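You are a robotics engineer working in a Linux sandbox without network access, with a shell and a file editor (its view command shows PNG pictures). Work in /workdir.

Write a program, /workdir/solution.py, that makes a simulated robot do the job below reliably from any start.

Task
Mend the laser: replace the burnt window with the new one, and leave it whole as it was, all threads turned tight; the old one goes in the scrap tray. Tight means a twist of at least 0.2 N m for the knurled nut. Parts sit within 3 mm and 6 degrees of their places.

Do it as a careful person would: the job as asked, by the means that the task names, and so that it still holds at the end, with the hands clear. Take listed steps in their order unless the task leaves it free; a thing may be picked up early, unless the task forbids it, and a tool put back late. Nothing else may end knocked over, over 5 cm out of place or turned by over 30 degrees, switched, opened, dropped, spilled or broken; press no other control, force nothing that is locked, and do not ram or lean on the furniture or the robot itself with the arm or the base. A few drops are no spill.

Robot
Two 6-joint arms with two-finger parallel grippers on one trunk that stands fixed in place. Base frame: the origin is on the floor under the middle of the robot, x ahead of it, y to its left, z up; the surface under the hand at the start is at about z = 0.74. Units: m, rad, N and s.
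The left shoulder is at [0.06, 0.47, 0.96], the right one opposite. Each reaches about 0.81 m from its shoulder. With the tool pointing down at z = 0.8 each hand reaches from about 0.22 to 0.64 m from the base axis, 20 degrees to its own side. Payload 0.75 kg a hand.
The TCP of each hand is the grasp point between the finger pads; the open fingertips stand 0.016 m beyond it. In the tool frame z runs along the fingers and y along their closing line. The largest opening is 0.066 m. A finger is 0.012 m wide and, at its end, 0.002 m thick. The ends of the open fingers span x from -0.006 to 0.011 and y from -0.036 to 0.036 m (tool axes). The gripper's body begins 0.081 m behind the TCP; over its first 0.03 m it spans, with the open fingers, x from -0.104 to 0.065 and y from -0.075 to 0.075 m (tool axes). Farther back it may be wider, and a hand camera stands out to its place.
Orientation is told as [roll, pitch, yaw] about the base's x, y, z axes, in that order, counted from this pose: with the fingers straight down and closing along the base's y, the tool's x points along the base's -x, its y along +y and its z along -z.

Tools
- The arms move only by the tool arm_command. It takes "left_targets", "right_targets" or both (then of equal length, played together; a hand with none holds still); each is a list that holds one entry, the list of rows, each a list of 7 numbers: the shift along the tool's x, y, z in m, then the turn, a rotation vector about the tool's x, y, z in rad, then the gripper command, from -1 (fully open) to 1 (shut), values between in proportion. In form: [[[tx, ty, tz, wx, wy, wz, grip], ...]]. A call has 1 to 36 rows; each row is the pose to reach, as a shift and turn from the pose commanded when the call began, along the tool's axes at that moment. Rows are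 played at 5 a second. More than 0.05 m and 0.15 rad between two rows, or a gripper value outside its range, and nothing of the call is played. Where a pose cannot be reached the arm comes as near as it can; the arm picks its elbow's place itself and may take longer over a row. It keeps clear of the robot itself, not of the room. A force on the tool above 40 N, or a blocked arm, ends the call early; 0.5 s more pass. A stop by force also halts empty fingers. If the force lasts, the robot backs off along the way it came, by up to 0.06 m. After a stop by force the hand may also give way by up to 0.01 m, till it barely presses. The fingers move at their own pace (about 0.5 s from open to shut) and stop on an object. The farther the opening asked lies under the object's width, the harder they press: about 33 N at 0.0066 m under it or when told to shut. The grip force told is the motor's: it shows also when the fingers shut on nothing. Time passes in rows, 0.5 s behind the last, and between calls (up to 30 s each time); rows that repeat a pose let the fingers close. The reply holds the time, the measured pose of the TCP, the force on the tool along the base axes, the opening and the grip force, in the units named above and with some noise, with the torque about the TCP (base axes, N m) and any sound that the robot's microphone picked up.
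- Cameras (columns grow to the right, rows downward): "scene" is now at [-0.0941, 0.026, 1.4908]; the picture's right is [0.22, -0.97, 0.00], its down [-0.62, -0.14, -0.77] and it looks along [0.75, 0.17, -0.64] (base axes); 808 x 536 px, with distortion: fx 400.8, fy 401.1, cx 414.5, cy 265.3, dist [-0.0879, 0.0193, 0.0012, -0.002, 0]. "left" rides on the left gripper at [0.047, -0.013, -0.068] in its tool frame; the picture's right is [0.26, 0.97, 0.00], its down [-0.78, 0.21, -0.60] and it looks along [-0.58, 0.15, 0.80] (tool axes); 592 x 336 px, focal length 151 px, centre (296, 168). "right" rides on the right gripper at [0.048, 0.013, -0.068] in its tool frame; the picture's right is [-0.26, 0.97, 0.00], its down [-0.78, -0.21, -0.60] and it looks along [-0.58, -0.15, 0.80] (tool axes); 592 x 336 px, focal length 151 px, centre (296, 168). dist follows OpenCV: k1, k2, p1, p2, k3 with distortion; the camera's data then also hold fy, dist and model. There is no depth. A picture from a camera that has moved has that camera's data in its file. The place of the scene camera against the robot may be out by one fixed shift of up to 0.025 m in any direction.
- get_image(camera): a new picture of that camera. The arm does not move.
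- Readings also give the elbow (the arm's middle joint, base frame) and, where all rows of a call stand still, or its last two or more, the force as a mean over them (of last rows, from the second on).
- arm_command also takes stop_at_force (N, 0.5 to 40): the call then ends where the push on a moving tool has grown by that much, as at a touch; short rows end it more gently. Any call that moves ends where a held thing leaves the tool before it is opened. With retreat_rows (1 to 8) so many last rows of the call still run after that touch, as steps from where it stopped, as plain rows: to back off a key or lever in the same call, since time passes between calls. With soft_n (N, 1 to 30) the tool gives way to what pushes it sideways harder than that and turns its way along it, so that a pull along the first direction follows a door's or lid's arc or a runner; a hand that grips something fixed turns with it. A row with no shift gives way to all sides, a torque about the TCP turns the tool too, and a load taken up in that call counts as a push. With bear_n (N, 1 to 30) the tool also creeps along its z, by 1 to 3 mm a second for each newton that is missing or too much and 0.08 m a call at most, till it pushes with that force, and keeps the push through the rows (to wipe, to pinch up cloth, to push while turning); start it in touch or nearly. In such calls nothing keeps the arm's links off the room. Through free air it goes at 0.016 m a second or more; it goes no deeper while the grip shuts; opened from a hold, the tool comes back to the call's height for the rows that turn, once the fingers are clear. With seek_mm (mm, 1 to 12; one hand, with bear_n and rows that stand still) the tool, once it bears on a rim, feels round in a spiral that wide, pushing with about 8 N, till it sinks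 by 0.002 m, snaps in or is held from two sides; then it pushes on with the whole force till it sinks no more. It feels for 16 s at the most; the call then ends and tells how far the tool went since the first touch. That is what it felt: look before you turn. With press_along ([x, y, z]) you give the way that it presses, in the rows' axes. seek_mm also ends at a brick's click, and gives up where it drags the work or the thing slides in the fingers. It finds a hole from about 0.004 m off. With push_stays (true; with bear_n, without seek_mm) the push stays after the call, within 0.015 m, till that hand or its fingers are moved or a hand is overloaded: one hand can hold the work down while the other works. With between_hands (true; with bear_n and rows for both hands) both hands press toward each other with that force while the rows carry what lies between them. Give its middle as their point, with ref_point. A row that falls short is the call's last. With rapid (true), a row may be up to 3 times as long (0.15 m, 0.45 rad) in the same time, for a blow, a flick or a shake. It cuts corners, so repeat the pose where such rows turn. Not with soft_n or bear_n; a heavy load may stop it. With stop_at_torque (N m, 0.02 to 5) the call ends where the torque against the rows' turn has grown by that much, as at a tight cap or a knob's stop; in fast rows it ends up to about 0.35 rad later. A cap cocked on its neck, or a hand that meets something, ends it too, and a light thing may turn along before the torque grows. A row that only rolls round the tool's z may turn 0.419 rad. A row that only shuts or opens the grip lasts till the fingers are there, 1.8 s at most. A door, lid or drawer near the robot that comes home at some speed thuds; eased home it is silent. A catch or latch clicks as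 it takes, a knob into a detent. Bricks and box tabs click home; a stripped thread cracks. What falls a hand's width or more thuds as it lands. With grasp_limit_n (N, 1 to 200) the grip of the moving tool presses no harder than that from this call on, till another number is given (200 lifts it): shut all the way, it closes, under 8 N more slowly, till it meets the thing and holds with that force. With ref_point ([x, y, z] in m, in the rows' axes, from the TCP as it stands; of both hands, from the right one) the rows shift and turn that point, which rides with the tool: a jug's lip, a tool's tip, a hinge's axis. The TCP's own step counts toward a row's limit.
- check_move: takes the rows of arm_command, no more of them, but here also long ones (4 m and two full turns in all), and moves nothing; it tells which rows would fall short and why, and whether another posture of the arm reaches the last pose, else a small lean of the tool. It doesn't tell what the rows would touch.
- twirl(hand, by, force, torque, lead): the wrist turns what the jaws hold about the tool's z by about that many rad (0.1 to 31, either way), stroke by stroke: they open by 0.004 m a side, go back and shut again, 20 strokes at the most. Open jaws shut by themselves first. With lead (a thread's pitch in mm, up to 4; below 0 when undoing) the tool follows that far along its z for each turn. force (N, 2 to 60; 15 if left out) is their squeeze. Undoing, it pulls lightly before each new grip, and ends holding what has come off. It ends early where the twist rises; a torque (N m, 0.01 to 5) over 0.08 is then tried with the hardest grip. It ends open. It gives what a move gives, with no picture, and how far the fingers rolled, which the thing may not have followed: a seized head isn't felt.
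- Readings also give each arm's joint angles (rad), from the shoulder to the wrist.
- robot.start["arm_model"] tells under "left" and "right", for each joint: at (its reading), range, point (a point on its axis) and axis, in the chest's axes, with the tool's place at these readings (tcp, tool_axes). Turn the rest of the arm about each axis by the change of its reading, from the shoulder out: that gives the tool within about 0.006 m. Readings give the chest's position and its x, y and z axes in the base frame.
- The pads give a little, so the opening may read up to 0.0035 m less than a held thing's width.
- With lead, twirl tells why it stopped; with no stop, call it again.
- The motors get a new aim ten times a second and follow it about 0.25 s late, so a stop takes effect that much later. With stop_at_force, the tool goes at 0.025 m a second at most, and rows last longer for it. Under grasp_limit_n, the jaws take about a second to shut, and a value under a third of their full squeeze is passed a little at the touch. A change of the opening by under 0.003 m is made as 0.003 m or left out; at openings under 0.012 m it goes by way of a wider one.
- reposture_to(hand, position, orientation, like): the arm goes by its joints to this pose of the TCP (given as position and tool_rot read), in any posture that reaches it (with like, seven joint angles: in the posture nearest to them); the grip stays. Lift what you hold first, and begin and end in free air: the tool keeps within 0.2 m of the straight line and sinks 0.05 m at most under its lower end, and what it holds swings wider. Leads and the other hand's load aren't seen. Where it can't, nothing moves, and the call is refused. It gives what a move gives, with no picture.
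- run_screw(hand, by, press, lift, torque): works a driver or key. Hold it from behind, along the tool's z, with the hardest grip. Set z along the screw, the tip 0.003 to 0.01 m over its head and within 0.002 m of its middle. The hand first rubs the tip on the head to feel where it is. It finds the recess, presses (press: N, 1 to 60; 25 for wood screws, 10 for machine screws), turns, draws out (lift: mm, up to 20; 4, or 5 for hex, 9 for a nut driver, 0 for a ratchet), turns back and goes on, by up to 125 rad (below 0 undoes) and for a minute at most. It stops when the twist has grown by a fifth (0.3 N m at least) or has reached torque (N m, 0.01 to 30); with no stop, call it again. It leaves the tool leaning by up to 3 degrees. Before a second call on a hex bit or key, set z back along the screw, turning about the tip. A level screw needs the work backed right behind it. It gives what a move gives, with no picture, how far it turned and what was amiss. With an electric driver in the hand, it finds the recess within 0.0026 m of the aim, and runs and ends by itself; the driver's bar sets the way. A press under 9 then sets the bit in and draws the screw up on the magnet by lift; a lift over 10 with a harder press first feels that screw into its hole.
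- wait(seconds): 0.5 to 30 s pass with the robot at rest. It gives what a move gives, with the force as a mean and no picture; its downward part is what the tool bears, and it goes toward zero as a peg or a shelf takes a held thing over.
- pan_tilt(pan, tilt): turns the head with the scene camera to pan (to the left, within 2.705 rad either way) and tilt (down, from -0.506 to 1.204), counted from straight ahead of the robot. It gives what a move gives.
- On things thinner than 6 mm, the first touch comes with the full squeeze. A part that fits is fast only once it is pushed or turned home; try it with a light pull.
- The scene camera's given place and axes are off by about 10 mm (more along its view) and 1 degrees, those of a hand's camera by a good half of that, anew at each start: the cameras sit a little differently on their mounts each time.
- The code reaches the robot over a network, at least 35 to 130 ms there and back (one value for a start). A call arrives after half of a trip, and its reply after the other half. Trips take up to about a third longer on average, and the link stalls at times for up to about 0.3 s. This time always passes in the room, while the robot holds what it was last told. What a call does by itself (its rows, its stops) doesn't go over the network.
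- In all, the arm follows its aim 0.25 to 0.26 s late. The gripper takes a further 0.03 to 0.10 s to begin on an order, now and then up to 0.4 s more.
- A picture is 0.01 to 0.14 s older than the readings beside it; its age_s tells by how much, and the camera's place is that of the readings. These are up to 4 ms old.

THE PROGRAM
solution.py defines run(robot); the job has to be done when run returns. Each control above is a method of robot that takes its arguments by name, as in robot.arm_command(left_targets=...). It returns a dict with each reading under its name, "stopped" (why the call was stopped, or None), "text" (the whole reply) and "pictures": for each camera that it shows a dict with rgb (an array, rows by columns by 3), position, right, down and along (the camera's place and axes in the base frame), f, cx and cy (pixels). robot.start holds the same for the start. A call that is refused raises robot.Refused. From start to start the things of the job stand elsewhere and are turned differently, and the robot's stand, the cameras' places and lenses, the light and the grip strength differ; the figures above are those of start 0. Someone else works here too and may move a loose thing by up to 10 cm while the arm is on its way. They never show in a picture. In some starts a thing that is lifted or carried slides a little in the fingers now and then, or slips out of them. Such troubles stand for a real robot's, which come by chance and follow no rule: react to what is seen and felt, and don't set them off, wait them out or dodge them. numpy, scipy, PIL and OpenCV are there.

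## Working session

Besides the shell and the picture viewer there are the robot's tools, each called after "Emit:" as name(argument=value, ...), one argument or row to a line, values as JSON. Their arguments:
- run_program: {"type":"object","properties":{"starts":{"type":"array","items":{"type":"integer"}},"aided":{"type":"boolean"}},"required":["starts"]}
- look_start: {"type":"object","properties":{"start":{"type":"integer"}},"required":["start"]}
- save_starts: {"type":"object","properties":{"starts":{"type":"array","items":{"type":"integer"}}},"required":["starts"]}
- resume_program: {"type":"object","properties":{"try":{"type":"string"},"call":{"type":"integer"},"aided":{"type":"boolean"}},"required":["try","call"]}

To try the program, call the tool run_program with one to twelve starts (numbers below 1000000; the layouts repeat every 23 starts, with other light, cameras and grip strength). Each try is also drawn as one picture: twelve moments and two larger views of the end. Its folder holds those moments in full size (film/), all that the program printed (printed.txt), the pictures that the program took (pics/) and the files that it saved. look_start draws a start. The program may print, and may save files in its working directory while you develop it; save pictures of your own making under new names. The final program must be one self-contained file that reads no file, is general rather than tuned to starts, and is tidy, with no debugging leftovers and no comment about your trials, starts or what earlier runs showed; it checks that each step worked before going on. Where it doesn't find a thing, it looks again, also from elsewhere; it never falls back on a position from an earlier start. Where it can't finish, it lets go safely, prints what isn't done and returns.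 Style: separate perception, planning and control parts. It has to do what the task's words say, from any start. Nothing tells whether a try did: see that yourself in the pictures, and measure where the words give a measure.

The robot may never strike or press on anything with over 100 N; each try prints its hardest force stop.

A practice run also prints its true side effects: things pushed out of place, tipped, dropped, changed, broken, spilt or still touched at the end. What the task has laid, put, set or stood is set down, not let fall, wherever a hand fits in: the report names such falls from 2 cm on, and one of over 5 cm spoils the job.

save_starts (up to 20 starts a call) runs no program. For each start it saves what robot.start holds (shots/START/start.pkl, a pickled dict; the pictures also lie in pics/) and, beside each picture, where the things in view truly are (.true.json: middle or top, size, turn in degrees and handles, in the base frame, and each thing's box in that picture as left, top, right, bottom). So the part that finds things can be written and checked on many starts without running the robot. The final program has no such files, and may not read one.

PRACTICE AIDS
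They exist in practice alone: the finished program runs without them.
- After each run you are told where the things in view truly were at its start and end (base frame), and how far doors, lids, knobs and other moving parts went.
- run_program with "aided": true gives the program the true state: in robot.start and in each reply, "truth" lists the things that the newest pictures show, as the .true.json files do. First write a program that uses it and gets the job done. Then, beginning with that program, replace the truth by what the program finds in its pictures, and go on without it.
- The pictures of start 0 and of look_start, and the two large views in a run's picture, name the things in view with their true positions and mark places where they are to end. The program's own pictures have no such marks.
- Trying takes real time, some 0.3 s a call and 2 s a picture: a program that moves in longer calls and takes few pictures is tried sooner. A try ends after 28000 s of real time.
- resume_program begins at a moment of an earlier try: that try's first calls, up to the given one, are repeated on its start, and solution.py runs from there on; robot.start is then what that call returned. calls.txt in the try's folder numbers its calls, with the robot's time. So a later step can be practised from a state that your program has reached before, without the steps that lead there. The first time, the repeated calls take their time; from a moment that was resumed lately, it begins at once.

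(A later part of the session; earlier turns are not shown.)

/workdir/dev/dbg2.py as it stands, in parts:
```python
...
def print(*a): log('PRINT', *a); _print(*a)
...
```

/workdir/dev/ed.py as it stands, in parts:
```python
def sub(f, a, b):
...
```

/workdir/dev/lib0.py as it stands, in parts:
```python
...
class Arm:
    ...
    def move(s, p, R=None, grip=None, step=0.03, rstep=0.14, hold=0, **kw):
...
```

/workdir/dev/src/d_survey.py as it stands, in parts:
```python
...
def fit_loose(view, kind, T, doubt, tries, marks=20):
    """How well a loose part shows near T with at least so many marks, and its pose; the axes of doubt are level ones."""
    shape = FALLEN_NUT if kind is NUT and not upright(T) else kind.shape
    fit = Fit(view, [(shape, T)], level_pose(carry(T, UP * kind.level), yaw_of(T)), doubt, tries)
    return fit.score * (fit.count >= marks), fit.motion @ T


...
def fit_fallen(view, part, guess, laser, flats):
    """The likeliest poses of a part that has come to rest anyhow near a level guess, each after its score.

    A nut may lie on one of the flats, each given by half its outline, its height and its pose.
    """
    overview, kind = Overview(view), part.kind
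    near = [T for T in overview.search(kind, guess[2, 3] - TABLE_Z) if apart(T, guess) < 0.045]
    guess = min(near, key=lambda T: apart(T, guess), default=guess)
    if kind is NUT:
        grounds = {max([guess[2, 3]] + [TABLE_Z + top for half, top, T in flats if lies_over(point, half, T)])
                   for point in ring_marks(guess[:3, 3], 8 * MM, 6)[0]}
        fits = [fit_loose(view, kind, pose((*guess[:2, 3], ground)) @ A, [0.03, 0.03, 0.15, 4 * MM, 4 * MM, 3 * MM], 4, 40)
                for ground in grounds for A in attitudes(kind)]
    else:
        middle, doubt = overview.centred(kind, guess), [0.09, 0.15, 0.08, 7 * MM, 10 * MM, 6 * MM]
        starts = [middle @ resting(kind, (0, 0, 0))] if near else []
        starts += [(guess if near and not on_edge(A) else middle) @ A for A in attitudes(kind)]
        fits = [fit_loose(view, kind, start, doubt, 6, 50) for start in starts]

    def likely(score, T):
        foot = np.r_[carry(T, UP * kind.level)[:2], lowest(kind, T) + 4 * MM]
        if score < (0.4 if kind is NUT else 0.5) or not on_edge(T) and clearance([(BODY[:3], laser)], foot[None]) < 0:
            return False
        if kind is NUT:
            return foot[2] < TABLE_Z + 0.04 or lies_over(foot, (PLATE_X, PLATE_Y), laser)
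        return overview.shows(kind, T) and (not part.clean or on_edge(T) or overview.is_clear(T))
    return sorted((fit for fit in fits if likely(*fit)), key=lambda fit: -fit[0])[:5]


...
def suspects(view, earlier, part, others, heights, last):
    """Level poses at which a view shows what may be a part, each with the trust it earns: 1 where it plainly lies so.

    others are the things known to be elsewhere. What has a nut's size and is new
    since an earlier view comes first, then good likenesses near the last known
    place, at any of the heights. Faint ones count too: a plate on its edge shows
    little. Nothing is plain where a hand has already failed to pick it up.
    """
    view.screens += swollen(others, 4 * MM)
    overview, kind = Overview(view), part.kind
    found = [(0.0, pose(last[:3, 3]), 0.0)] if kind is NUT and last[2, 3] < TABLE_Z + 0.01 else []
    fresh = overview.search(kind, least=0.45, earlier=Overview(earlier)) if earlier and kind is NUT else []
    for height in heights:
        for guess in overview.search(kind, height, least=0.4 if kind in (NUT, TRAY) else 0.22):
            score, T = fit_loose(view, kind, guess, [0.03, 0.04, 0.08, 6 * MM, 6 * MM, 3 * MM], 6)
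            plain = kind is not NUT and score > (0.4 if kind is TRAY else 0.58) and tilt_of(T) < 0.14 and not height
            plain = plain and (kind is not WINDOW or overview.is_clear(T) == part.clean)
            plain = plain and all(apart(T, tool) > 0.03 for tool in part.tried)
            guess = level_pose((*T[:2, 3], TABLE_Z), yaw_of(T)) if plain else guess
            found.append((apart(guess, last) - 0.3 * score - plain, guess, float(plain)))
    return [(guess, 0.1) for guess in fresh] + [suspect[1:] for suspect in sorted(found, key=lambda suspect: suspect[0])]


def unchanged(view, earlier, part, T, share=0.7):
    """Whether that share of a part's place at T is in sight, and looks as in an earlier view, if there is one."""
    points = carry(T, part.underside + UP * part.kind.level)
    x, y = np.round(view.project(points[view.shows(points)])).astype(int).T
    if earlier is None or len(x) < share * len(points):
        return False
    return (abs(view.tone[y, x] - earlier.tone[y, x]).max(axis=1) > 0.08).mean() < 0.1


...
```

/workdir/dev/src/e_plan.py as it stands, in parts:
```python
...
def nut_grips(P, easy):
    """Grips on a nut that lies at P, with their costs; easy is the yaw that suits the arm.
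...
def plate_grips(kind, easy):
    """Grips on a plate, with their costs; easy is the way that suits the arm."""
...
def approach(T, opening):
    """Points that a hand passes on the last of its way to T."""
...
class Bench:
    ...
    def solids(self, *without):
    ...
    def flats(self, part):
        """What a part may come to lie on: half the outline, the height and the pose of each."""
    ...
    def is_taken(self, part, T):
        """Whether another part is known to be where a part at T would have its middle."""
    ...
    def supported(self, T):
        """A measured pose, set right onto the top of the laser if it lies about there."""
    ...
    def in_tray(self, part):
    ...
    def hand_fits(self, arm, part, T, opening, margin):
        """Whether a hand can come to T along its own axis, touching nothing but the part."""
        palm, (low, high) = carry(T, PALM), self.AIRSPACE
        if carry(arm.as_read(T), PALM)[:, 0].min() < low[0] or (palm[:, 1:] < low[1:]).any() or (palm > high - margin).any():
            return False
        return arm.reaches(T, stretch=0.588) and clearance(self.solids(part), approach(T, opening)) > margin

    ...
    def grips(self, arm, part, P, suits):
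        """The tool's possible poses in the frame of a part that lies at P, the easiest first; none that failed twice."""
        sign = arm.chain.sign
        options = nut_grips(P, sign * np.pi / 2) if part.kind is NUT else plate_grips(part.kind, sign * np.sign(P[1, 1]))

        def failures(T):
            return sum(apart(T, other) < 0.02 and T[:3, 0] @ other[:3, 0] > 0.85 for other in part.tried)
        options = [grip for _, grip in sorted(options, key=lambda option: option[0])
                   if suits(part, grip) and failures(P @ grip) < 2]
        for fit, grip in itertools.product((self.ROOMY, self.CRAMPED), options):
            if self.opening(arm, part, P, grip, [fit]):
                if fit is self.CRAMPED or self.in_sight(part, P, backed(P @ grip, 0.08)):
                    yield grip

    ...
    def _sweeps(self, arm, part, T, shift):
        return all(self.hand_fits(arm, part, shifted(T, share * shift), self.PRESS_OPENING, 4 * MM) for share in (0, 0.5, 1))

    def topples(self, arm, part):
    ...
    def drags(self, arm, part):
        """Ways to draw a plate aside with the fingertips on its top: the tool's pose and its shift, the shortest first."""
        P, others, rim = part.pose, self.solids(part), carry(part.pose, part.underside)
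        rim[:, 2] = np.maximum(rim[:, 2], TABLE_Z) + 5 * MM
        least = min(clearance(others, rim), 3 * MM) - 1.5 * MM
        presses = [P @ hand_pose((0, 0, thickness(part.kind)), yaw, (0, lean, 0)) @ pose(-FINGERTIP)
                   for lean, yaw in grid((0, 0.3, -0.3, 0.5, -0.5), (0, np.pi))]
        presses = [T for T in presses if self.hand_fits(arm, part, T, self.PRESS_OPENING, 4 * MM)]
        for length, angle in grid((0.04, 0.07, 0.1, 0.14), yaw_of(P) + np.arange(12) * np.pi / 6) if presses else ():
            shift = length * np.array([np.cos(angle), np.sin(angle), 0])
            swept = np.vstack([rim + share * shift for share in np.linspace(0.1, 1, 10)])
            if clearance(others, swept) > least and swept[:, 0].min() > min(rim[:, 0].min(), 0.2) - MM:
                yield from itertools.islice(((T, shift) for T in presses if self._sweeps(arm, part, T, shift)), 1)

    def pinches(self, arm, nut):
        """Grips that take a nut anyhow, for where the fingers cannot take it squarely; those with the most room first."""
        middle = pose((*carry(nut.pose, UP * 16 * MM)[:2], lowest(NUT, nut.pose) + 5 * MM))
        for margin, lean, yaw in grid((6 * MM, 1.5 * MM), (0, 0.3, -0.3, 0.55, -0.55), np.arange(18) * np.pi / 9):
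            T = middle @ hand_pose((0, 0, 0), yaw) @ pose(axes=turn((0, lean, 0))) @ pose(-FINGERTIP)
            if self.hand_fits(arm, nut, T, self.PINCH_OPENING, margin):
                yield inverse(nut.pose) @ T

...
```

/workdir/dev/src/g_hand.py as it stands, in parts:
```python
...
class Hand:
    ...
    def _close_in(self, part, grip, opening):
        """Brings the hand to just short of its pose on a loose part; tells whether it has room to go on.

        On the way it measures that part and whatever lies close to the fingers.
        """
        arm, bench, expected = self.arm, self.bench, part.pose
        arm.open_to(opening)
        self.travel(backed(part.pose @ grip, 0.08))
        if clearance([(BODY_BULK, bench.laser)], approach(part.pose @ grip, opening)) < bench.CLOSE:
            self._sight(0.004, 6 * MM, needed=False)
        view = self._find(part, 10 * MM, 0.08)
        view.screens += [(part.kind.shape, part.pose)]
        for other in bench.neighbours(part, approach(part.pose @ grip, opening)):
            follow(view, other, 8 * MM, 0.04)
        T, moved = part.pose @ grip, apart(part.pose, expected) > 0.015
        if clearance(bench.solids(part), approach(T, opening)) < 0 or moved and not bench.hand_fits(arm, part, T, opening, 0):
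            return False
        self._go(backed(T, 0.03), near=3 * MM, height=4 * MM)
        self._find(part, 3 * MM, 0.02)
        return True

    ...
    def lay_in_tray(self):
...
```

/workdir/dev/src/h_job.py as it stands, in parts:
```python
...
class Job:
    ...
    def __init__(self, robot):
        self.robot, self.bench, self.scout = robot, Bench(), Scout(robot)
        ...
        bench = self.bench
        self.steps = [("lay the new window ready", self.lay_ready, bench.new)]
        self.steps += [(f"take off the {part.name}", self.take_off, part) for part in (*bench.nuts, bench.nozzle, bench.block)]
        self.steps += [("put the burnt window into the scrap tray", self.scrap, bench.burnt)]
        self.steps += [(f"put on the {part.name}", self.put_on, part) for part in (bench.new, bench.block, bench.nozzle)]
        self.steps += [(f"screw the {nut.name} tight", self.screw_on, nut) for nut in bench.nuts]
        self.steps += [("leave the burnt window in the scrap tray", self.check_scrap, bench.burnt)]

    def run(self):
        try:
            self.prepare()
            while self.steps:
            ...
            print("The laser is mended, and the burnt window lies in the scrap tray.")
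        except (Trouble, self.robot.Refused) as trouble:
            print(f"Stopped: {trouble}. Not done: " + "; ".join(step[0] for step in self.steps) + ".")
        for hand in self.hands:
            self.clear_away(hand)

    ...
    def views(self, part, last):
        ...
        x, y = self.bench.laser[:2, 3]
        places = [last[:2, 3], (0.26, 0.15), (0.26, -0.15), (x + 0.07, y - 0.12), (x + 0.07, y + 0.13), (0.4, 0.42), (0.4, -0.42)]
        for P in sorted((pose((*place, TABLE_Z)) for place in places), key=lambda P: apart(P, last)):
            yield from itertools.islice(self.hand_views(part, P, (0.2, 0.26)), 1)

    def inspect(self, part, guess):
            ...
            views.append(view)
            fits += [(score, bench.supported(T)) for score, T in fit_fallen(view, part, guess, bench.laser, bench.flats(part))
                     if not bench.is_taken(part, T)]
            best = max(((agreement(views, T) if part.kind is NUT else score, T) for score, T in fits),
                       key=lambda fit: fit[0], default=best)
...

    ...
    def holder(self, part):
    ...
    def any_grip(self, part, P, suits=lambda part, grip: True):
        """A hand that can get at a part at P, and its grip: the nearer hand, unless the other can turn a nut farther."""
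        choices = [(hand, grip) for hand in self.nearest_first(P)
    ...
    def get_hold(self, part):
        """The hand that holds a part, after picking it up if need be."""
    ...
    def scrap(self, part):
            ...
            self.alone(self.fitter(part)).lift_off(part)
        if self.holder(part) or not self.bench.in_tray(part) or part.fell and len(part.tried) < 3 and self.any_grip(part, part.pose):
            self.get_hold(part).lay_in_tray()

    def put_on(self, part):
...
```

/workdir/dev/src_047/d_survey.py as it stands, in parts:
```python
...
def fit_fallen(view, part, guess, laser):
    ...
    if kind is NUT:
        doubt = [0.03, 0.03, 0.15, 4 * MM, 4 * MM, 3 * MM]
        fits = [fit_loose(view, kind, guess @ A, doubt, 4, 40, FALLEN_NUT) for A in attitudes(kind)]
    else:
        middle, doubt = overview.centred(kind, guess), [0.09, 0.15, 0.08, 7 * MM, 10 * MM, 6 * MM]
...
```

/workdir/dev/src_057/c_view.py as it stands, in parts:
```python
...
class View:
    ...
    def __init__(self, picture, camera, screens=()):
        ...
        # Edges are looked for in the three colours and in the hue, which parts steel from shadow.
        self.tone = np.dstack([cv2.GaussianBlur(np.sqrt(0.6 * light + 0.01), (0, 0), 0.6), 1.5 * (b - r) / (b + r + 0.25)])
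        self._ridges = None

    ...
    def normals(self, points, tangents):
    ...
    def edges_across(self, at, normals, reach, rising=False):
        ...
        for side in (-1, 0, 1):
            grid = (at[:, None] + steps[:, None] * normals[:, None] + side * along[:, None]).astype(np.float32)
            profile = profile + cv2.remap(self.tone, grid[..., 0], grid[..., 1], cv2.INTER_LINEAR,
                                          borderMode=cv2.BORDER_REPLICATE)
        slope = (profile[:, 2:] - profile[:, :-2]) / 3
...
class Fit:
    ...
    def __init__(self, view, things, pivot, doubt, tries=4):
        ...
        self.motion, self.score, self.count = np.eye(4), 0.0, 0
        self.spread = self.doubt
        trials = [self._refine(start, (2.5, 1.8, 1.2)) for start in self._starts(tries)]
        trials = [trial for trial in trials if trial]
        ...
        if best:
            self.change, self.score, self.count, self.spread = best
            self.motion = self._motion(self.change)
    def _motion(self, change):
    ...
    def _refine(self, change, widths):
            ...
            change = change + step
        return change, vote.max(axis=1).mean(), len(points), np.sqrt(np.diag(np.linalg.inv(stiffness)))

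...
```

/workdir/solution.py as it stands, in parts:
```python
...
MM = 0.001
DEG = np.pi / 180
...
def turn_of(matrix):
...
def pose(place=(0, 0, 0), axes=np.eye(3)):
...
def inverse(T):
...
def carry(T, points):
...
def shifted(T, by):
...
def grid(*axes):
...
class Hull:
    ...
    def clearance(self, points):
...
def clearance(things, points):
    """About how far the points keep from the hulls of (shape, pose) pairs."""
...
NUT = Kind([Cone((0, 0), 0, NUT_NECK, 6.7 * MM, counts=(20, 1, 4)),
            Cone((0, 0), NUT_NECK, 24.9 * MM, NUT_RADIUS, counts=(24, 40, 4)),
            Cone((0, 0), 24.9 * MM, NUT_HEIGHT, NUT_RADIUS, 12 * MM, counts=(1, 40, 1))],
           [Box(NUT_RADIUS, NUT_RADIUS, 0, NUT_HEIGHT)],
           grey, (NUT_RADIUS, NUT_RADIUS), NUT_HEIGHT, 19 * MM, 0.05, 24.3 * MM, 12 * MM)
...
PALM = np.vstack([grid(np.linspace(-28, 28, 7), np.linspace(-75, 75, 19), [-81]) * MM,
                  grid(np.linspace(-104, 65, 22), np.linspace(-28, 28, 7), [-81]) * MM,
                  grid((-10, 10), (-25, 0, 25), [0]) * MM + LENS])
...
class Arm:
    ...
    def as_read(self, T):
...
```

```bash
cd /workdir; rm -rf dev/src_063; cp -r dev/src dev/src_063; grep -n "spread" dev/*.py | head; cat dev/ed.py; cat > /tmp/tidy.py <<'EOF'
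exec(open('/workdir/dev/ed.py').read())
sub('c_view.py', '''        self.tone = np.dstack([cv2.GaussianBlur(np.sqrt(0.6 * light + 0.01), (0, 0), 0.6), 1.5 * (b - r) / (b + r + 0.25)])
''', '''        hue = 1.5 * (b - r) / (b + r + 0.25)
        self.tone = np.dstack([cv2.GaussianBlur(np.sqrt(0.6 * light + 0.01), (0, 0), 0.6), hue])
''')
sub('c_view.py', '''            grid = (at[:, None] + steps[:, None] * normals[:, None] + side * along[:, None]).astype(np.float32)
            profile = profile + cv2.remap(self.tone, grid[..., 0], grid[..., 1], cv2.INTER_LINEAR,
''', '''            line = (at[:, None] + steps[:, None] * normals[:, None] + side * along[:, None]).astype(np.float32)
            profile = profile + cv2.remap(self.tone, line[..., 0], line[..., 1], cv2.INTER_LINEAR,
''')
sub('c_view.py', '''        self.spread = self.doubt
''', '')
sub('c_view.py', '''self.change, self.score, self.count, self.spread = best''', '''self.change, self.score, self.count = best''')
sub('c_view.py', '''len(points), np.sqrt(np.diag(np.linalg.inv(stiffness)))''', '''len(points)''')

sub('d_survey.py', '''    """How well a loose part shows near T with at least so many marks, and its pose; the axes of doubt are level ones."""''',
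 '''    """How well a loose part shows near T with at least so many marks, and its pose; doubt is told in level axes."""''')
sub('d_survey.py', '''        fits = [fit_loose(view, kind, pose((*guess[:2, 3], ground)) @ A, [0.03, 0.03, 0.15, 4 * MM, 4 * MM, 3 * MM], 4, 40)
''', '''        doubt = [0.03, 0.03, 0.15, 4 * MM, 4 * MM, 3 * MM]
        fits = [fit_loose(view, kind, pose((*guess[:2, 3], ground)) @ A, doubt, 4, 40)
''')
sub('d_survey.py', '''    return [(guess, 0.1) for guess in fresh] + [suspect[1:] for suspect in sorted(found, key=lambda suspect: suspect[0])]
''', '''    found.sort(key=lambda suspect: suspect[0])
    return [(guess, 0.1) for guess in fresh] + [suspect[1:] for suspect in found]
''')

sub('e_plan.py', '''        if carry(arm.as_read(T), PALM)[:, 0].min() < low[0] or (palm[:, 1:] < low[1:]).any() or (palm > high - margin).any():
            return False
''', '''        too_close = carry(arm.as_read(T), PALM)[:, 0].min() < low[0]
        if too_close or (palm[:, 1:] < low[1:]).any() or (palm > high - margin).any():
            return False
''')
sub('e_plan.py', '''        """The tool's possible poses in the frame of a part that lies at P, the easiest first; none that failed twice."""
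        sign = arm.chain.sign
        options = nut_grips(P, sign * np.pi / 2) if part.kind is NUT else plate_grips(part.kind, sign * np.sign(P[1, 1]))
''', '''        """The tool's possible poses in the frame of a part at P, the easiest first; none that has failed twice."""
        sign, kind = arm.chain.sign, part.kind
        options = nut_grips(P, sign * np.pi / 2) if kind is NUT else plate_grips(kind, sign * np.sign(P[1, 1]))
''')
sub('e_plan.py', '''        return all(self.hand_fits(arm, part, shifted(T, share * shift), self.PRESS_OPENING, 4 * MM) for share in (0, 0.5, 1))
''', '''        way = (shifted(T, share * shift) for share in (0, 0.5, 1))
        return all(self.hand_fits(arm, part, stage, self.PRESS_OPENING, 4 * MM) for stage in way)
''')
sub('e_plan.py', '''        """Ways to draw a plate aside with the fingertips on its top: the tool's pose and its shift, the shortest first."""''',
'''        """Ways to draw a plate aside with the fingertips on its top: the tool's pose and its shift, shortest first."""''')
sub('e_plan.py', '''        """Grips that take a nut anyhow, for where the fingers cannot take it squarely; those with the most room first."""''',
'''        """Grips that take a nut anyhow, for where the fingers cannot take it squarely; the roomiest first."""''')

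sub('g_hand.py', '''        if clearance(bench.solids(part), approach(T, opening)) < 0 or moved and not bench.hand_fits(arm, part, T, opening, 0):
            return False
''', '''        if clearance(bench.solids(part), approach(T, opening)) < 0:
            return False
        if moved and not bench.hand_fits(arm, part, T, opening, 0):
            return False
''')

sub('h_job.py', '''        self.steps = [("lay the new window ready", self.lay_ready, bench.new)]
        self.steps += [(f"take off the {part.name}", self.take_off, part) for part in (*bench.nuts, bench.nozzle, bench.block)]
        self.steps += [("put the burnt window into the scrap tray", self.scrap, bench.burnt)]
        self.steps += [(f"put on the {part.name}", self.put_on, part) for part in (bench.new, bench.block, bench.nozzle)]
        self.steps += [(f"screw the {nut.name} tight", self.screw_on, nut) for nut in bench.nuts]
        self.steps += [("leave the burnt window in the scrap tray", self.check_scrap, bench.burnt)]
''', '''        self.steps = [
            ("lay the new window ready", self.lay_ready, bench.new),
            *((f"take off the {part.name}", self.take_off, part) for part in (*bench.nuts, bench.nozzle, bench.block)),
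            ("put the burnt window into the scrap tray", self.scrap, bench.burnt),
            *((f"put on the {part.name}", self.put_on, part) for part in (bench.new, bench.block, bench.nozzle)),
            *((f"screw the {nut.name} tight", self.screw_on, nut) for nut in bench.nuts),
            ("leave the burnt window in the scrap tray", self.check_scrap, bench.burnt)]
''')
sub('h_job.py', '''        except (Trouble, self.robot.Refused) as trouble:
            print(f"Stopped: {trouble}. Not done: "''', '''        except Exception as trouble:  # Whatever it is, the hands still have to let go safely.
            print(f"Stopped: {trouble}. Not done: "''')
sub('h_job.py', '''            try:
                move()
            except (Trouble, self.robot.Refused) as trouble:''', '''            try:
                move()
            except Exception as trouble:''')
sub('h_job.py', '''        places = [last[:2, 3], (0.26, 0.15), (0.26, -0.15), (x + 0.07, y - 0.12), (x + 0.07, y + 0.13), (0.4, 0.42), (0.4, -0.42)]
''', '''        places = [last[:2, 3], (0.26, 0.15), (0.26, -0.15),
                  (x + 0.07, y - 0.12), (x + 0.07, y + 0.13), (0.4, 0.42), (0.4, -0.42)]
''')
sub('h_job.py', '''            fits += [(score, bench.supported(T)) for score, T in fit_fallen(view, part, guess, bench.laser, bench.flats(part))
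                     if not bench.is_taken(part, T)]
''', '''            found = fit_fallen(view, part, guess, bench.laser, bench.flats(part))
            fits += [(score, bench.supported(T)) for score, T in found if not bench.is_taken(part, T)]
''')
sub('h_job.py', '''        """A hand that can get at a part at P, and its grip: the nearer hand, unless the other can turn a nut farther."""''',
'''        """A hand that can get at a part at P, and its grip: the nearer one, unless the other turns a nut farther."""''')
sub('h_job.py', '''        if self.holder(part) or not self.bench.in_tray(part) or part.fell and len(part.tried) < 3 and self.any_grip(part, part.pose):
            self.get_hold(part).lay_in_tray()
''', '''        outside = self.holder(part) or not self.bench.in_tray(part)
        if outside or part.fell and len(part.tried) < 3 and self.any_grip(part, part.pose):
            self.get_hold(part).lay_in_tray()
''')
EOF
python3 /tmp/tidy.py; awk 'length>120 {print FILENAME": "FNR": "length}' dev/src/*.py; diff -r dev/src_063 dev/src | head -150; dev/mk.sh; grep -n "\.change" solution.py
```

```text
dev/t1.py:17:                print(s,h,round(f.score,2),m[:3,3]*1000,f.change[:3]/DEG,f.spread*1000,round(time.time()-t,2))
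dev/t1.py:23:            print('    ',round(f.score,2),f.count,turn_of(Tt[:3,:3]@T[:3,:3].T)/DEG,(Tt-T)[:3,3]*1000,f.spread*1000,round(time.time()-t,2))
dev/x0.py:22:    log('  find', round(f.score, 2), f.count, 'change', f.change[:3]/DEG, f.change[3:]*1000, 'spread', f.spread[:3]/DEG, f.spread[3:]*1000, 'at', (f.motion@T)[:3, 3]*1000)
dev/x0.py:98:    log('  inhand', round(f.score, 2), f.count, 'change', f.change[:3]/DEG, f.change[3:]*1000, 'spread', f.spread[:3]/DEG, f.spread[3:]*1000)
def sub(f, a, b):
    p='/workdir/dev/src/'+f; s=open(p).read(); assert s.count(a)==1,(f,s.count(a),a); open(p,'w').write(s.replace(a,b))
diff -r dev/src_063/c_view.py dev/src/c_view.py
23c23,24
<         self.tone = np.dstack([cv2.GaussianBlur(np.sqrt(0.6 * light + 0.01), (0, 0), 0.6), 1.5 * (b - r) / (b + r + 0.25)])
---
>         hue = 1.5 * (b - r) / (b + r + 0.25)
>         self.tone = np.dstack([cv2.GaussianBlur(np.sqrt(0.6 * light + 0.01), (0, 0), 0.6), hue])
77,78c78,79
<             grid = (at[:, None] + steps[:, None] * normals[:, None] + side * along[:, None]).astype(np.float32)
<             profile = profile + cv2.remap(self.tone, grid[..., 0], grid[..., 1], cv2.INTER_LINEAR,
---
>             line = (at[:, None] + steps[:, None] * normals[:, None] + side * along[:, None]).astype(np.float32)
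>             profile = profile + cv2.remap(self.tone, line[..., 0], line[..., 1], cv2.INTER_LINEAR,
114d114
<         self.spread = self.doubt
119c119
<             self.change, self.score, self.count, self.spread = best
---
>             self.change, self.score, self.count = best
189c189
<         return change, vote.max(axis=1).mean(), len(points), np.sqrt(np.diag(np.linalg.inv(stiffness)))
---
>         return change, vote.max(axis=1).mean(), len(points)
diff -r dev/src_063/d_survey.py dev/src/d_survey.py
118c118
<     """How well a loose part shows near T with at least so many marks, and its pose; the axes of doubt are level ones."""
---
>     """How well a loose part shows near T with at least so many marks, and its pose; doubt is told in level axes."""
166c166,167
<         fits = [fit_loose(view, kind, pose((*guess[:2, 3], ground)) @ A, [0.03, 0.03, 0.15, 4 * MM, 4 * MM, 3 * MM], 4, 40)
---
>         doubt = [0.03, 0.03, 0.15, 4 * MM, 4 * MM, 3 * MM]
>         fits = [fit_loose(view, kind, pose((*guess[:2, 3], ground)) @ A, doubt, 4, 40)
212c213,214
<     return [(guess, 0.1) for guess in fresh] + [suspect[1:] for suspect in sorted(found, key=lambda suspect: suspect[0])]
---
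>     found.sort(key=lambda suspect: suspect[0])
>     return [(guess, 0.1) for guess in fresh] + [suspect[1:] for suspect in found]
diff -r dev/src_063/e_plan.py dev/src/e_plan.py
222c222,223
<         if carry(arm.as_read(T), PALM)[:, 0].min() < low[0] or (palm[:, 1:] < low[1:]).any() or (palm > high - margin).any():
---
>         too_close = carry(arm.as_read(T), PALM)[:, 0].min() < low[0]
>         if too_close or (palm[:, 1:] < low[1:]).any() or (palm > high - margin).any():
244,246c245,247
<         """The tool's possible poses in the frame of a part that lies at P, the easiest first; none that failed twice."""
<         sign = arm.chain.sign
<         options = nut_grips(P, sign * np.pi / 2) if part.kind is NUT else plate_grips(part.kind, sign * np.sign(P[1, 1]))
---
>         """The tool's possible poses in the frame of a part at P, the easiest first; none that has failed twice."""
>         sign, kind = arm.chain.sign, part.kind
>         options = nut_grips(P, sign * np.pi / 2) if kind is NUT else plate_grips(kind, sign * np.sign(P[1, 1]))
270c271,272
<         return all(self.hand_fits(arm, part, shifted(T, share * shift), self.PRESS_OPENING, 4 * MM) for share in (0, 0.5, 1))
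---
>         way = (shifted(T, share * shift) for share in (0, 0.5, 1))
>         return all(self.hand_fits(arm, part, stage, self.PRESS_OPENING, 4 * MM) for stage in way)
286c288
<         """Ways to draw a plate aside with the fingertips on its top: the tool's pose and its shift, the shortest first."""
---
>         """Ways to draw a plate aside with the fingertips on its top: the tool's pose and its shift, shortest first."""
300c302
<         """Grips that take a nut anyhow, for where the fingers cannot take it squarely; those with the most room first."""
---
>         """Grips that take a nut anyhow, for where the fingers cannot take it squarely; the roomiest first."""
diff -r dev/src_063/g_hand.py dev/src/g_hand.py
219c219,221
<         if clearance(bench.solids(part), approach(T, opening)) < 0 or moved and not bench.hand_fits(arm, part, T, opening, 0):
---
>         if clearance(bench.solids(part), approach(T, opening)) < 0:
>             return False
>         if moved and not bench.hand_fits(arm, part, T, opening, 0):
diff -r dev/src_063/h_job.py dev/src/h_job.py
14,19c14,20
<         self.steps = [("lay the new window ready", self.lay_ready, bench.new)]
<         self.steps += [(f"take off the {part.name}", self.take_off, part) for part in (*bench.nuts, bench.nozzle, bench.block)]
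<         self.steps += [("put the burnt window into the scrap tray", self.scrap, bench.burnt)]
<         self.steps += [(f"put on the {part.name}", self.put_on, part) for part in (bench.new, bench.block, bench.nozzle)]
<         self.steps += [(f"screw the {nut.name} tight", self.screw_on, nut) for nut in bench.nuts]
<         self.steps += [("leave the burnt window in the scrap tray", self.check_scrap, bench.burnt)]
---
>         self.steps = [
>             ("lay the new window ready", self.lay_ready, bench.new),
>             *((f"take off the {part.name}", self.take_off, part) for part in (*bench.nuts, bench.nozzle, bench.block)),
>             ("put the burnt window into the scrap tray", self.scrap, bench.burnt),
>             *((f"put on the {part.name}", self.put_on, part) for part in (bench.new, bench.block, bench.nozzle)),
>             *((f"screw the {nut.name} tight", self.screw_on, nut) for nut in bench.nuts),
>             ("leave the burnt window in the scrap tray", self.check_scrap, bench.burnt)]
28c29
<         except (Trouble, self.robot.Refused) as trouble:
---
>         except Exception as trouble:  # Whatever it is, the hands still have to let go safely.
69c70,71
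<         places = [last[:2, 3], (0.26, 0.15), (0.26, -0.15), (x + 0.07, y - 0.12), (x + 0.07, y + 0.13), (0.4, 0.42), (0.4, -0.42)]
---
>         places = [last[:2, 3], (0.26, 0.15), (0.26, -0.15),
>                   (x + 0.07, y - 0.12), (x + 0.07, y + 0.13), (0.4, 0.42), (0.4, -0.42)]
79,80c81,82
<             fits += [(score, bench.supported(T)) for score, T in fit_fallen(view, part, guess, bench.laser, bench.flats(part))
<                      if not bench.is_taken(part, T)]
---
>             found = fit_fallen(view, part, guess, bench.laser, bench.flats(part))
>             fits += [(score, bench.supported(T)) for score, T in found if not bench.is_taken(part, T)]
134c136
<         """A hand that can get at a part at P, and its grip: the nearer hand, unless the other can turn a nut farther."""
---
>         """A hand that can get at a part at P, and its grip: the nearer one, unless the other turns a nut farther."""
246c248,249
<         if self.holder(part) or not self.bench.in_tray(part) or part.fell and len(part.tried) < 3 and self.any_grip(part, part.pose):
---
>         outside = self.holder(part) or not self.bench.in_tray(part)
>         if outside or part.fell and len(part.tried) < 3 and self.any_grip(part, part.pose):
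310c313
<             except (Trouble, self.robot.Refused) as trouble:
---
>             except Exception as trouble:
527:            self.change, self.score, self.count = best
528:            self.motion = self._motion(self.change)
```

```bash
cd /workdir; grep -n "\.change" dev/dbg*.py dev/rl.py dev/t_plan.py dev/t_nut.py; cat > /tmp/unused.py <<'EOF'
import ast,collections,re
src=open('/workdir/solution.py').read(); t=ast.parse(src)
loads=collections.Counter(); stores=collections.defaultdict(list)
for n in ast.walk(t):
    if isinstance(n,ast.Name):
        (loads.update([n.id]) if isinstance(n.ctx,ast.Load) else stores[n.id].append(n.lineno))
    elif isinstance(n,ast.Attribute):
        (loads.update([n.attr]) if isinstance(n.ctx,ast.Load) else stores[n.attr].append(n.lineno))
    elif isinstance(n,(ast.FunctionDef,ast.ClassDef)): stores[n.name].append(n.lineno)
print([ (k,v) for k,v in stores.items() if not loads[k] and not k.startswith('__') and k!='_'])
for f in ast.walk(t):
    if isinstance(f,ast.FunctionDef):
        l={n.id for n in ast.walk(f) if isinstance(n,ast.Name) and isinstance(n.ctx,ast.Load)}
        s={n.id for n in ast.walk(f) if isinstance(n,ast.Name) and isinstance(n.ctx,ast.Store)}|{a.arg for a in f.args.args}
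        u=s-l-{'_','self'}
        if u: print(f.name,f.lineno,u)
EOF
python3 /tmp/unused.py
```

```text
dev/dbg2.py:19:_wrap(Fit, '__init__', lambda s, r, n, *a, **k: f'   fit {s.score:.2f} {s.count} ' + (f'{s.change[:3]/DEG} {s.change[3:]*1000}' if s.count else ''))
[]
marks 138 {'eye'}
marks 166 {'eye'}
marks 215 {'eye'}
swollen 218 {'margin'}
hides 221 {'eye'}
```

```bash
cd /workdir; cat > /tmp/tidy2.py <<'EOF'
exec(open('/workdir/dev/ed.py').read())
sub('c_view.py', '''            self.change, self.score, self.count = best
            self.motion = self._motion(self.change)''', '''            change, self.score, self.count = best
            self.motion = self._motion(change)''')
p='/workdir/dev/dbg2.py'; s=open(p).read()
s=s.replace("(f'{s.change[:3]/DEG} {s.change[3:]*1000}' if s.count else '')", "((lambda C: f'{turn_of(C[:3,:3])/DEG} {C[:3,3]*1000}')(inverse(s.pivot) @ s.motion @ s.pivot) if s.count else '')")
open(p,'w').write(s)
EOF
python3 /tmp/tidy2.py; dev/mk.sh; (timeout 250 python3 dev/t_plan.py 1 2 | tail -8); (timeout 200 python3 dev/t_nut.py 1 4 | tail -8); grep -nE "open\(|np\.load|imread|pickle|truth|print\(" solution.py
```

```text
2 e[0. 5.] e[-1.  1.] | r [ 321. -172.]-33 lean[-10.   0.] al5 > l[400. 430.]90 r[ 440. -150.]-90 l[330. 320.]0 l[330. 140.]0 | l [310.  10.]90 lean[-25.   0.] al-11 5s
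0.40 +0.41 t180 l+26 102 l+31 7 1.2s
0.32 -0.07 t180 r+26 102 r+31 7 0.7s
0.36 +0.04 t180 l+26 102 l+31 7 1.2s
0.41 -0.15 t180 r+26 102 r+31 7 0.8s
1403:    The motors' readings differ from the truth by twist and offset, which
1437:    # ---- readings and truth
1660:        """Learns how the readings differ from the truth, from two sightings of the laser that agree."""
2175:            print("The laser is mended, and the burnt window lies in the scrap tray.")
2177:            print(f"Stopped: {trouble}. Not done: " + "; ".join(step[0] for step in self.steps) + ".")
2425:                print(f"Could not yet {name}: {trouble}.")
2461:                print(f"While clearing away: {trouble}.")
```

```bash
cd /workdir; cat > /tmp/tidy3.py <<'EOF'
exec(open('/workdir/dev/ed.py').read())
sub('f_arm.py', '''    The motors' readings differ from the truth by twist and offset, which
    sightings keep up to date.''', '''    The motors' readings differ from the real pose by twist and offset, which
    sightings keep up to date.''')
sub('f_arm.py', '# ---- readings and truth', '# ---- read and real poses')
sub('g_hand.py', 'Learns how the readings differ from the truth, from two', 'Learns how the readings differ from the real pose, from two')
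EOF
python3 /tmp/tidy3.py; dev/mk.sh; awk 'length>120' solution.py; wc solution.py; md5sum solution.py; cp solution.py dev/solution_064.py
```

```text
  2465  14567 117267 solution.py
0f31bf5481f54304d947eac57dea71a8  solution.py
```

Emit:
run_program(
  starts=[413,414,415,416,417,418,419,420,421,422,423,424],
)

```text
start 413: the program ran to its end; ended at 1347 s after 763 calls; force stops 0; side effects: none; picture: runs/064_start413/film.png
truly, at the start (base frame, m): new window middle [0.438, -0.294, 0.75], turned 135.0 degrees; air jet block middle [0.443, 0.01, 0.84], turned -90.0 degrees; copper nozzle middle [0.443, 0.01, 0.865], turned -90.0 degrees; knurled nut middle [0.443, 0.058, 0.868], turned -90.0 degrees; knurled nut middle [0.443, -0.038, 0.868], turned -90.0 degrees; burnt window middle [0.443, 0.01, 0.826], turned -90.0 degrees; scrap tray top [0.448, 0.28, 0.744], turned -90.0 degrees; clean pad middle [0.409, -0.257, 0.742], turned -104.0 degrees; leaflet middle [0.674, -0.11, 0.873], turned -83.0 degrees; scrap tray middle [0.448, 0.28, 0.755], turned -90.0 degrees
truly, at the end (base frame, m): new window middle [0.443, 0.009, 0.826], turned 90.0 degrees; air jet block middle [0.444, 0.009, 0.84], turned -90.0 degrees; copper nozzle middle [0.444, 0.009, 0.865], turned -90.0 degrees; knurled nut middle [0.443, 0.058, 0.868], turned 10.0 degrees; knurled nut middle [0.443, -0.038, 0.868], turned 31.0 degrees; burnt window middle [0.449, 0.28, 0.75], turned -89.0 degrees; scrap tray top [0.447, 0.28, 0.744], turned -90.0 degrees; clean pad middle [0.409, -0.257, 0.742], turned -104.0 degrees; scrap tray middle [0.447, 0.28, 0.755], turned -90.0 degrees
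Could not yet take off the air jet block: it slipped out of the fingers.
The laser is mended, and the burnt window lies in the scrap tray.

start 414: the program ran to its end; ended at 1404 s after 745 calls; force stops 0; side effects: none; picture: runs/064_start414/film.png
truly, at the start (base frame, m): new window middle [0.55, -0.143, 0.746], turned 44.0 degrees; air jet block middle [0.443, 0.01, 0.84], turned -90.0 degrees; copper nozzle middle [0.443, 0.01, 0.865], turned -90.0 degrees; knurled nut middle [0.443, 0.058, 0.868], turned -90.0 degrees; knurled nut middle [0.443, -0.038, 0.868], turned -90.0 degrees; burnt window middle [0.443, 0.01, 0.826], turned -90.0 degrees; scrap tray top [0.448, 0.28, 0.744], turned -90.0 degrees; scrap tray middle [0.448, 0.28, 0.755], turned -90.0 degrees; clean pad middle [0.428, -0.24, 0.742], turned -90.0 degrees
truly, at the end (base frame, m): new window middle [0.443, 0.009, 0.826], turned -90.0 degrees; air jet block middle [0.444, 0.009, 0.84], turned -90.0 degrees; copper nozzle middle [0.444, 0.009, 0.865], turned -90.0 degrees; knurled nut middle [0.443, 0.058, 0.868], turned 27.0 degrees; knurled nut middle [0.443, -0.038, 0.868], turned 9.0 degrees; burnt window middle [0.451, 0.282, 0.75], turned -90.0 degrees; scrap tray top [0.447, 0.281, 0.744], turned -90.0 degrees; scrap tray middle [0.447, 0.281, 0.755], turned -90.0 degrees; clean pad middle [0.428, -0.24, 0.742], turned -90.0 degrees
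The laser is mended, and the burnt window lies in the scrap tray.

start 415: the program ran to its end; ended at 1339 s after 746 calls; force stops 0; side effects: none; picture: runs/064_start415/film.png
truly, at the start (base frame, m): new window middle [0.503, -0.221, 0.75], turned -97.0 degrees; air jet block middle [0.443, 0.01, 0.84], turned -90.0 degrees; copper nozzle middle [0.443, 0.01, 0.865], turned -90.0 degrees; knurled nut middle [0.443, 0.058, 0.868], turned -90.0 degrees; knurled nut middle [0.443, -0.038, 0.868], turned -90.0 degrees; burnt window middle [0.443, 0.01, 0.826], turned -90.0 degrees; scrap tray top [0.448, 0.28, 0.744], turned -90.0 degrees; scrap tray middle [0.448, 0.28, 0.755], turned -90.0 degrees; clean pad middle [0.451, -0.198, 0.742], turned -79.0 degrees
truly, at the end (base frame, m): new window middle [0.444, 0.009, 0.826], turned -90.0 degrees; air jet block middle [0.444, 0.009, 0.84], turned -90.0 degrees; copper nozzle middle [0.444, 0.01, 0.865], turned -90.0 degrees; knurled nut middle [0.443, 0.058, 0.868], turned 28.0 degrees; knurled nut middle [0.443, -0.038, 0.868], turned 33.0 degrees; burnt window middle [0.451, 0.281, 0.75], turned -90.0 degrees; scrap tray top [0.448, 0.28, 0.744], turned -90.0 degrees; scrap tray middle [0.448, 0.28, 0.755], turned -90.0 degrees; clean pad middle [0.451, -0.198, 0.742], turned -79.0 degrees
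The laser is mended, and the burnt window lies in the scrap tray.

start 416: the program ran to its end; ended at 1393 s after 766 calls; force stops 0; side effects: none; picture: runs/064_start416/film.png
truly, at the start (base frame, m): new window middle [0.322, -0.173, 0.75], turned 57.0 degrees; air jet block middle [0.443, 0.01, 0.84], turned -90.0 degrees; copper nozzle middle [0.443, 0.01, 0.865], turned -90.0 degrees; knurled nut middle [0.443, 0.058, 0.868], turned -90.0 degrees; knurled nut middle [0.443, -0.038, 0.868], turned -90.0 degrees; burnt window middle [0.443, 0.01, 0.826], turned -90.0 degrees; scrap tray top [0.448, 0.28, 0.744], turned -90.0 degrees; clean pad middle [0.318, -0.115, 0.742], turned -92.0 degrees; scrap tray middle [0.448, 0.28, 0.755], turned -90.0 degrees; leaflet middle [0.713, -0.078, 0.873], turned -93.0 degrees
truly, at the end (base frame, m): new window middle [0.444, 0.01, 0.826], turned 90.0 degrees; air jet block middle [0.444, 0.009, 0.84], turned -90.0 degrees; copper nozzle middle [0.444, 0.009, 0.865], turned -90.0 degrees; knurled nut middle [0.443, 0.058, 0.868], turned 29.0 degrees; knurled nut middle [0.443, -0.038, 0.868], turned 26.0 degrees; burnt window middle [0.449, 0.281, 0.75], turned -90.0 degrees; scrap tray top [0.448, 0.28, 0.744], turned -90.0 degrees; scrap tray middle [0.448, 0.28, 0.755], turned -90.0 degrees; clean pad middle [0.318, -0.115, 0.742], turned -92.0 degrees
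The laser is mended, and the burnt window lies in the scrap tray.

start 417: the program ran to its end; ended at 1411 s after 798 calls; force stops 0; side effects: none; picture: runs/064_start417/film.png
truly, at the start (base frame, m): new window middle [0.496, -0.104, 0.746], turned 8.0 degrees; air jet block middle [0.443, 0.01, 0.84], turned -90.0 degrees; copper nozzle middle [0.443, 0.01, 0.865], turned -90.0 degrees; knurled nut middle [0.443, 0.058, 0.868], turned -90.0 degrees; knurled nut middle [0.443, -0.038, 0.868], turned -90.0 degrees; burnt window middle [0.443, 0.01, 0.826], turned -90.0 degrees; scrap tray top [0.448, 0.28, 0.744], turned -90.0 degrees; scrap tray middle [0.448, 0.28, 0.755], turned -90.0 degrees; clean pad middle [0.428, -0.24, 0.742], turned -90.0 degrees; leaflet middle [0.748, 0.054, 0.873], turned -77.0 degrees
truly, at the end (base frame, m): new window middle [0.444, 0.009, 0.826], turned 90.0 degrees; air jet block middle [0.444, 0.009, 0.84], turned -90.0 degrees; copper nozzle middle [0.444, 0.009, 0.865], turned -90.0 degrees; knurled nut middle [0.443, 0.058, 0.868], turned 0.0 degrees; knurled nut middle [0.443, -0.038, 0.868], turned -154.0 degrees; burnt window middle [0.45, 0.278, 0.75], turned -91.0 degrees; scrap tray top [0.448, 0.28, 0.744], turned -90.0 degrees; scrap tray middle [0.448, 0.28, 0.755], turned -90.0 degrees; clean pad middle [0.428, -0.24, 0.742], turned -90.0 degrees
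The laser is mended, and the burnt window lies in the scrap tray.

start 418: the program ran to its end; ended at 1338 s after 725 calls; force stops 1, the hardest at 40 N; side effects: none; picture: runs/064_start418/film.png
truly, at the start (base frame, m): new window middle [0.439, -0.178, 0.75], turned 43.0 degrees; air jet block middle [0.443, 0.01, 0.84], turned -90.0 degrees; copper nozzle middle [0.443, 0.01, 0.865], turned -90.0 degrees; knurled nut middle [0.443, 0.058, 0.868], turned -90.0 degrees; knurled nut middle [0.443, -0.038, 0.868], turned -90.0 degrees; burnt window middle [0.443, 0.01, 0.826], turned -90.0 degrees; scrap tray top [0.448, 0.28, 0.744], turned -90.0 degrees; clean pad middle [0.429, -0.265, 0.742], turned -99.0 degrees; scrap tray middle [0.448, 0.28, 0.755], turned -90.0 degrees
truly, at the end (base frame, m): new window middle [0.443, 0.009, 0.826], turned -91.0 degrees; air jet block middle [0.444, 0.009, 0.84], turned -90.0 degrees; copper nozzle middle [0.443, 0.01, 0.865], turned -90.0 degrees; knurled nut middle [0.443, 0.058, 0.868], turned 29.0 degrees; knurled nut middle [0.443, -0.038, 0.868], turned -4.0 degrees; burnt window middle [0.452, 0.279, 0.75], turned -91.0 degrees; scrap tray top [0.448, 0.28, 0.744], turned -90.0 degrees; scrap tray middle [0.448, 0.28, 0.755], turned -90.0 degrees; clean pad middle [0.429, -0.266, 0.742], turned -99.0 degrees
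The laser is mended, and the burnt window lies in the scrap tray.

start 419: the program ran to its end; ended at 1274 s after 709 calls; force stops 0; side effects: none; picture: runs/064_start419/film.png
truly, at the start (base frame, m): new window middle [0.42, -0.211, 0.75], turned -36.0 degrees; air jet block middle [0.493, 0.11, 0.84], turned -90.0 degrees; copper nozzle middle [0.493, 0.11, 0.865], turned -90.0 degrees; knurled nut middle [0.493, 0.158, 0.868], turned -90.0 degrees; knurled nut middle [0.493, 0.062, 0.868], turned -90.0 degrees; burnt window middle [0.493, 0.11, 0.826], turned -90.0 degrees; scrap tray top [0.498, 0.38, 0.744], turned -90.0 degrees; clean pad middle [0.47, -0.188, 0.742], turned -123.0 degrees; scrap tray middle [0.498, 0.38, 0.755], turned -90.0 degrees
truly, at the end (base frame, m): new window middle [0.493, 0.109, 0.826], turned -90.0 degrees; air jet block middle [0.494, 0.109, 0.84], turned -90.0 degrees; copper nozzle middle [0.494, 0.109, 0.865], turned -90.0 degrees; knurled nut middle [0.493, 0.158, 0.868], turned 32.0 degrees; knurled nut middle [0.493, 0.062, 0.868], turned 29.0 degrees; burnt window middle [0.501, 0.381, 0.75], turned -91.0 degrees; scrap tray top [0.498, 0.38, 0.744], turned -90.0 degrees; scrap tray middle [0.498, 0.38, 0.755], turned -90.0 degrees; clean pad middle [0.47, -0.188, 0.742], turned -123.0 degrees
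The laser is mended, and the burnt window lies in the scrap tray.

start 420: the program ran to its end; ended at 1450 s after 835 calls; force stops 4, the hardest at 44 N; side effects: none; picture: runs/064_start420/film.png
truly, at the start (base frame, m): new window middle [0.533, -0.06, 0.75], turned -177.0 degrees; air jet block middle [0.493, 0.11, 0.84], turned -90.0 degrees; copper nozzle middle [0.493, 0.11, 0.865], turned -90.0 degrees; knurled nut middle [0.493, 0.158, 0.868], turned -90.0 degrees; knurled nut middle [0.493, 0.062, 0.868], turned -90.0 degrees; burnt window middle [0.493, 0.11, 0.826], turned -90.0 degrees; scrap tray top [0.498, 0.38, 0.744], turned -90.0 degrees; clean pad middle [0.539, -0.105, 0.742], turned -58.0 degrees
truly, at the end (base frame, m): new window middle [0.494, 0.109, 0.826], turned -90.0 degrees; air jet block middle [0.494, 0.109, 0.84], turned -90.0 degrees; copper nozzle middle [0.494, 0.109, 0.865], turned -90.0 degrees; knurled nut middle [0.493, 0.158, 0.868], turned 28.0 degrees; knurled nut middle [0.493, 0.062, 0.868], turned 56.0 degrees; burnt window middle [0.5, 0.381, 0.75], turned -90.0 degrees; scrap tray top [0.498, 0.38, 0.744], turned -90.0 degrees; scrap tray middle [0.498, 0.38, 0.755], turned -90.0 degrees
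Could not yet put on the new window: the new window is not where it was.
The laser is mended, and the burnt window lies in the scrap tray.

start 421: the program ran to its end; ended at 1609 s after 879 calls; force stops 0; side effects: none; picture: runs/064_start421/film.png
truly, at the start (base frame, m): new window middle [0.509, -0.223, 0.75], turned -152.0 degrees; air jet block middle [0.443, 0.01, 0.84], turned -90.0 degrees; copper nozzle middle [0.443, 0.01, 0.865], turned -90.0 degrees; knurled nut middle [0.443, 0.058, 0.868], turned -90.0 degrees; knurled nut middle [0.443, -0.038, 0.868], turned -90.0 degrees; burnt window middle [0.443, 0.01, 0.826], turned -90.0 degrees; scrap tray top [0.448, 0.28, 0.744], turned -90.0 degrees; clean pad middle [0.523, -0.177, 0.742], turned -89.0 degrees; scrap tray middle [0.448, 0.28, 0.755], turned -90.0 degrees
truly, at the end (base frame, m): new window middle [0.444, 0.009, 0.826], turned 90.0 degrees; air jet block middle [0.444, 0.009, 0.84], turned -90.0 degrees; copper nozzle middle [0.444, 0.009, 0.865], turned -90.0 degrees; knurled nut middle [0.443, 0.058, 0.868], turned -137.0 degrees; knurled nut middle [0.443, -0.038, 0.868], turned -157.0 degrees; burnt window middle [0.448, 0.283, 0.75], turned -89.0 degrees; scrap tray top [0.445, 0.281, 0.744], turned -90.0 degrees; scrap tray middle [0.445, 0.281, 0.755], turned -90.0 degrees
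Could not yet screw the left nut tight: the left nut is not where it was.
Could not yet screw the left nut tight: the left nut is not where it was.
The laser is mended, and the burnt window lies in the scrap tray.

start 422: the program ran to its end; ended at 1260 s after 681 calls; force stops 0; side effects: none; picture: runs/064_start422/film.png
truly, at the start (base frame, m): new window middle [0.517, -0.035, 0.746], turned 161.0 degrees; air jet block middle [0.443, 0.11, 0.84], turned -90.0 degrees; copper nozzle middle [0.443, 0.11, 0.865], turned -90.0 degrees; knurled nut middle [0.443, 0.158, 0.868], turned -90.0 degrees; knurled nut middle [0.443, 0.062, 0.868], turned -90.0 degrees; burnt window middle [0.443, 0.11, 0.826], turned -90.0 degrees; scrap tray top [0.448, 0.38, 0.744], turned -90.0 degrees; clean pad middle [0.428, -0.14, 0.742], turned -90.0 degrees; scrap tray middle [0.448, 0.38, 0.755], turned -90.0 degrees
truly, at the end (base frame, m): new window middle [0.444, 0.11, 0.826], turned 90.0 degrees; air jet block middle [0.444, 0.109, 0.84], turned -90.0 degrees; copper nozzle middle [0.444, 0.109, 0.865], turned -90.0 degrees; knurled nut middle [0.443, 0.158, 0.868], turned 12.0 degrees; knurled nut middle [0.443, 0.062, 0.868], turned 24.0 degrees; burnt window middle [0.449, 0.383, 0.75], turned -89.0 degrees; scrap tray top [0.448, 0.38, 0.744], turned -90.0 degrees; scrap tray middle [0.448, 0.38, 0.755], turned -90.0 degrees; clean pad middle [0.428, -0.14, 0.742], turned -90.0 degrees
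The laser is mended, and the burnt window lies in the scrap tray.

start 423: the program ran to its end; ended at 1381 s after 759 calls; force stops 0; side effects: none; picture: runs/064_start423/film.png
truly, at the start (base frame, m): new window middle [0.34, -0.082, 0.746], turned -77.0 degrees; air jet block middle [0.443, 0.01, 0.84], turned -90.0 degrees; copper nozzle middle [0.443, 0.01, 0.865], turned -90.0 degrees; knurled nut middle [0.443, 0.058, 0.868], turned -90.0 degrees; knurled nut middle [0.443, -0.038, 0.868], turned -90.0 degrees; burnt window middle [0.443, 0.01, 0.826], turned -90.0 degrees; scrap tray top [0.448, 0.28, 0.744], turned -90.0 degrees; scrap tray middle [0.448, 0.28, 0.755], turned -90.0 degrees; clean pad middle [0.428, -0.24, 0.742], turned -90.0 degrees; leaflet middle [0.652, -0.024, 0.873], turned -96.0 degrees
truly, at the end (base frame, m): new window middle [0.443, 0.009, 0.826], turned 90.0 degrees; air jet block middle [0.443, 0.009, 0.84], turned -90.0 degrees; copper nozzle middle [0.443, 0.009, 0.865], turned -90.0 degrees; knurled nut middle [0.443, 0.058, 0.868], turned 15.0 degrees; knurled nut middle [0.443, -0.038, 0.868], turned 31.0 degrees; burnt window middle [0.451, 0.281, 0.75], turned -90.0 degrees; scrap tray top [0.447, 0.28, 0.744], turned -90.0 degrees; scrap tray middle [0.447, 0.28, 0.755], turned -90.0 degrees; clean pad middle [0.428, -0.24, 0.742], turned -90.0 degrees
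Could not yet put on the new window: the new window is not where it was.
The laser is mended, and the burnt window lies in the scrap tray.

start 424: the program ran to its end; ended at 1366 s after 783 calls; force stops 0; side effects: none; picture: runs/064_start424/film.png
truly, at the start (base frame, m): new window middle [0.327, -0.259, 0.75], turned -55.0 degrees; air jet block middle [0.443, 0.01, 0.84], turned -90.0 degrees; copper nozzle middle [0.443, 0.01, 0.865], turned -90.0 degrees; knurled nut middle [0.443, 0.058, 0.868], turned -90.0 degrees; knurled nut middle [0.443, -0.038, 0.868], turned -90.0 degrees; burnt window middle [0.443, 0.01, 0.826], turned -90.0 degrees; scrap tray top [0.448, 0.28, 0.744], turned -90.0 degrees; clean pad middle [0.356, -0.203, 0.742], turned -103.0 degrees; scrap tray middle [0.448, 0.28, 0.755], turned -90.0 degrees
truly, at the end (base frame, m): new window middle [0.443, 0.01, 0.826], turned -90.0 degrees; air jet block middle [0.444, 0.009, 0.84], turned -90.0 degrees; copper nozzle middle [0.444, 0.009, 0.865], turned -90.0 degrees; knurled nut middle [0.443, 0.058, 0.868], turned 24.0 degrees; knurled nut middle [0.443, -0.038, 0.868], turned 27.0 degrees; burnt window middle [0.45, 0.281, 0.75], turned -90.0 degrees; scrap tray top [0.448, 0.28, 0.744], turned -90.0 degrees; scrap tray middle [0.448, 0.28, 0.755], turned -90.0 degrees; clean pad middle [0.356, -0.203, 0.742], turned -103.0 degrees
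Could not yet put on the nozzle: the nozzle is not where it was.
The laser is mended, and the burnt window lies in the scrap tray.
```

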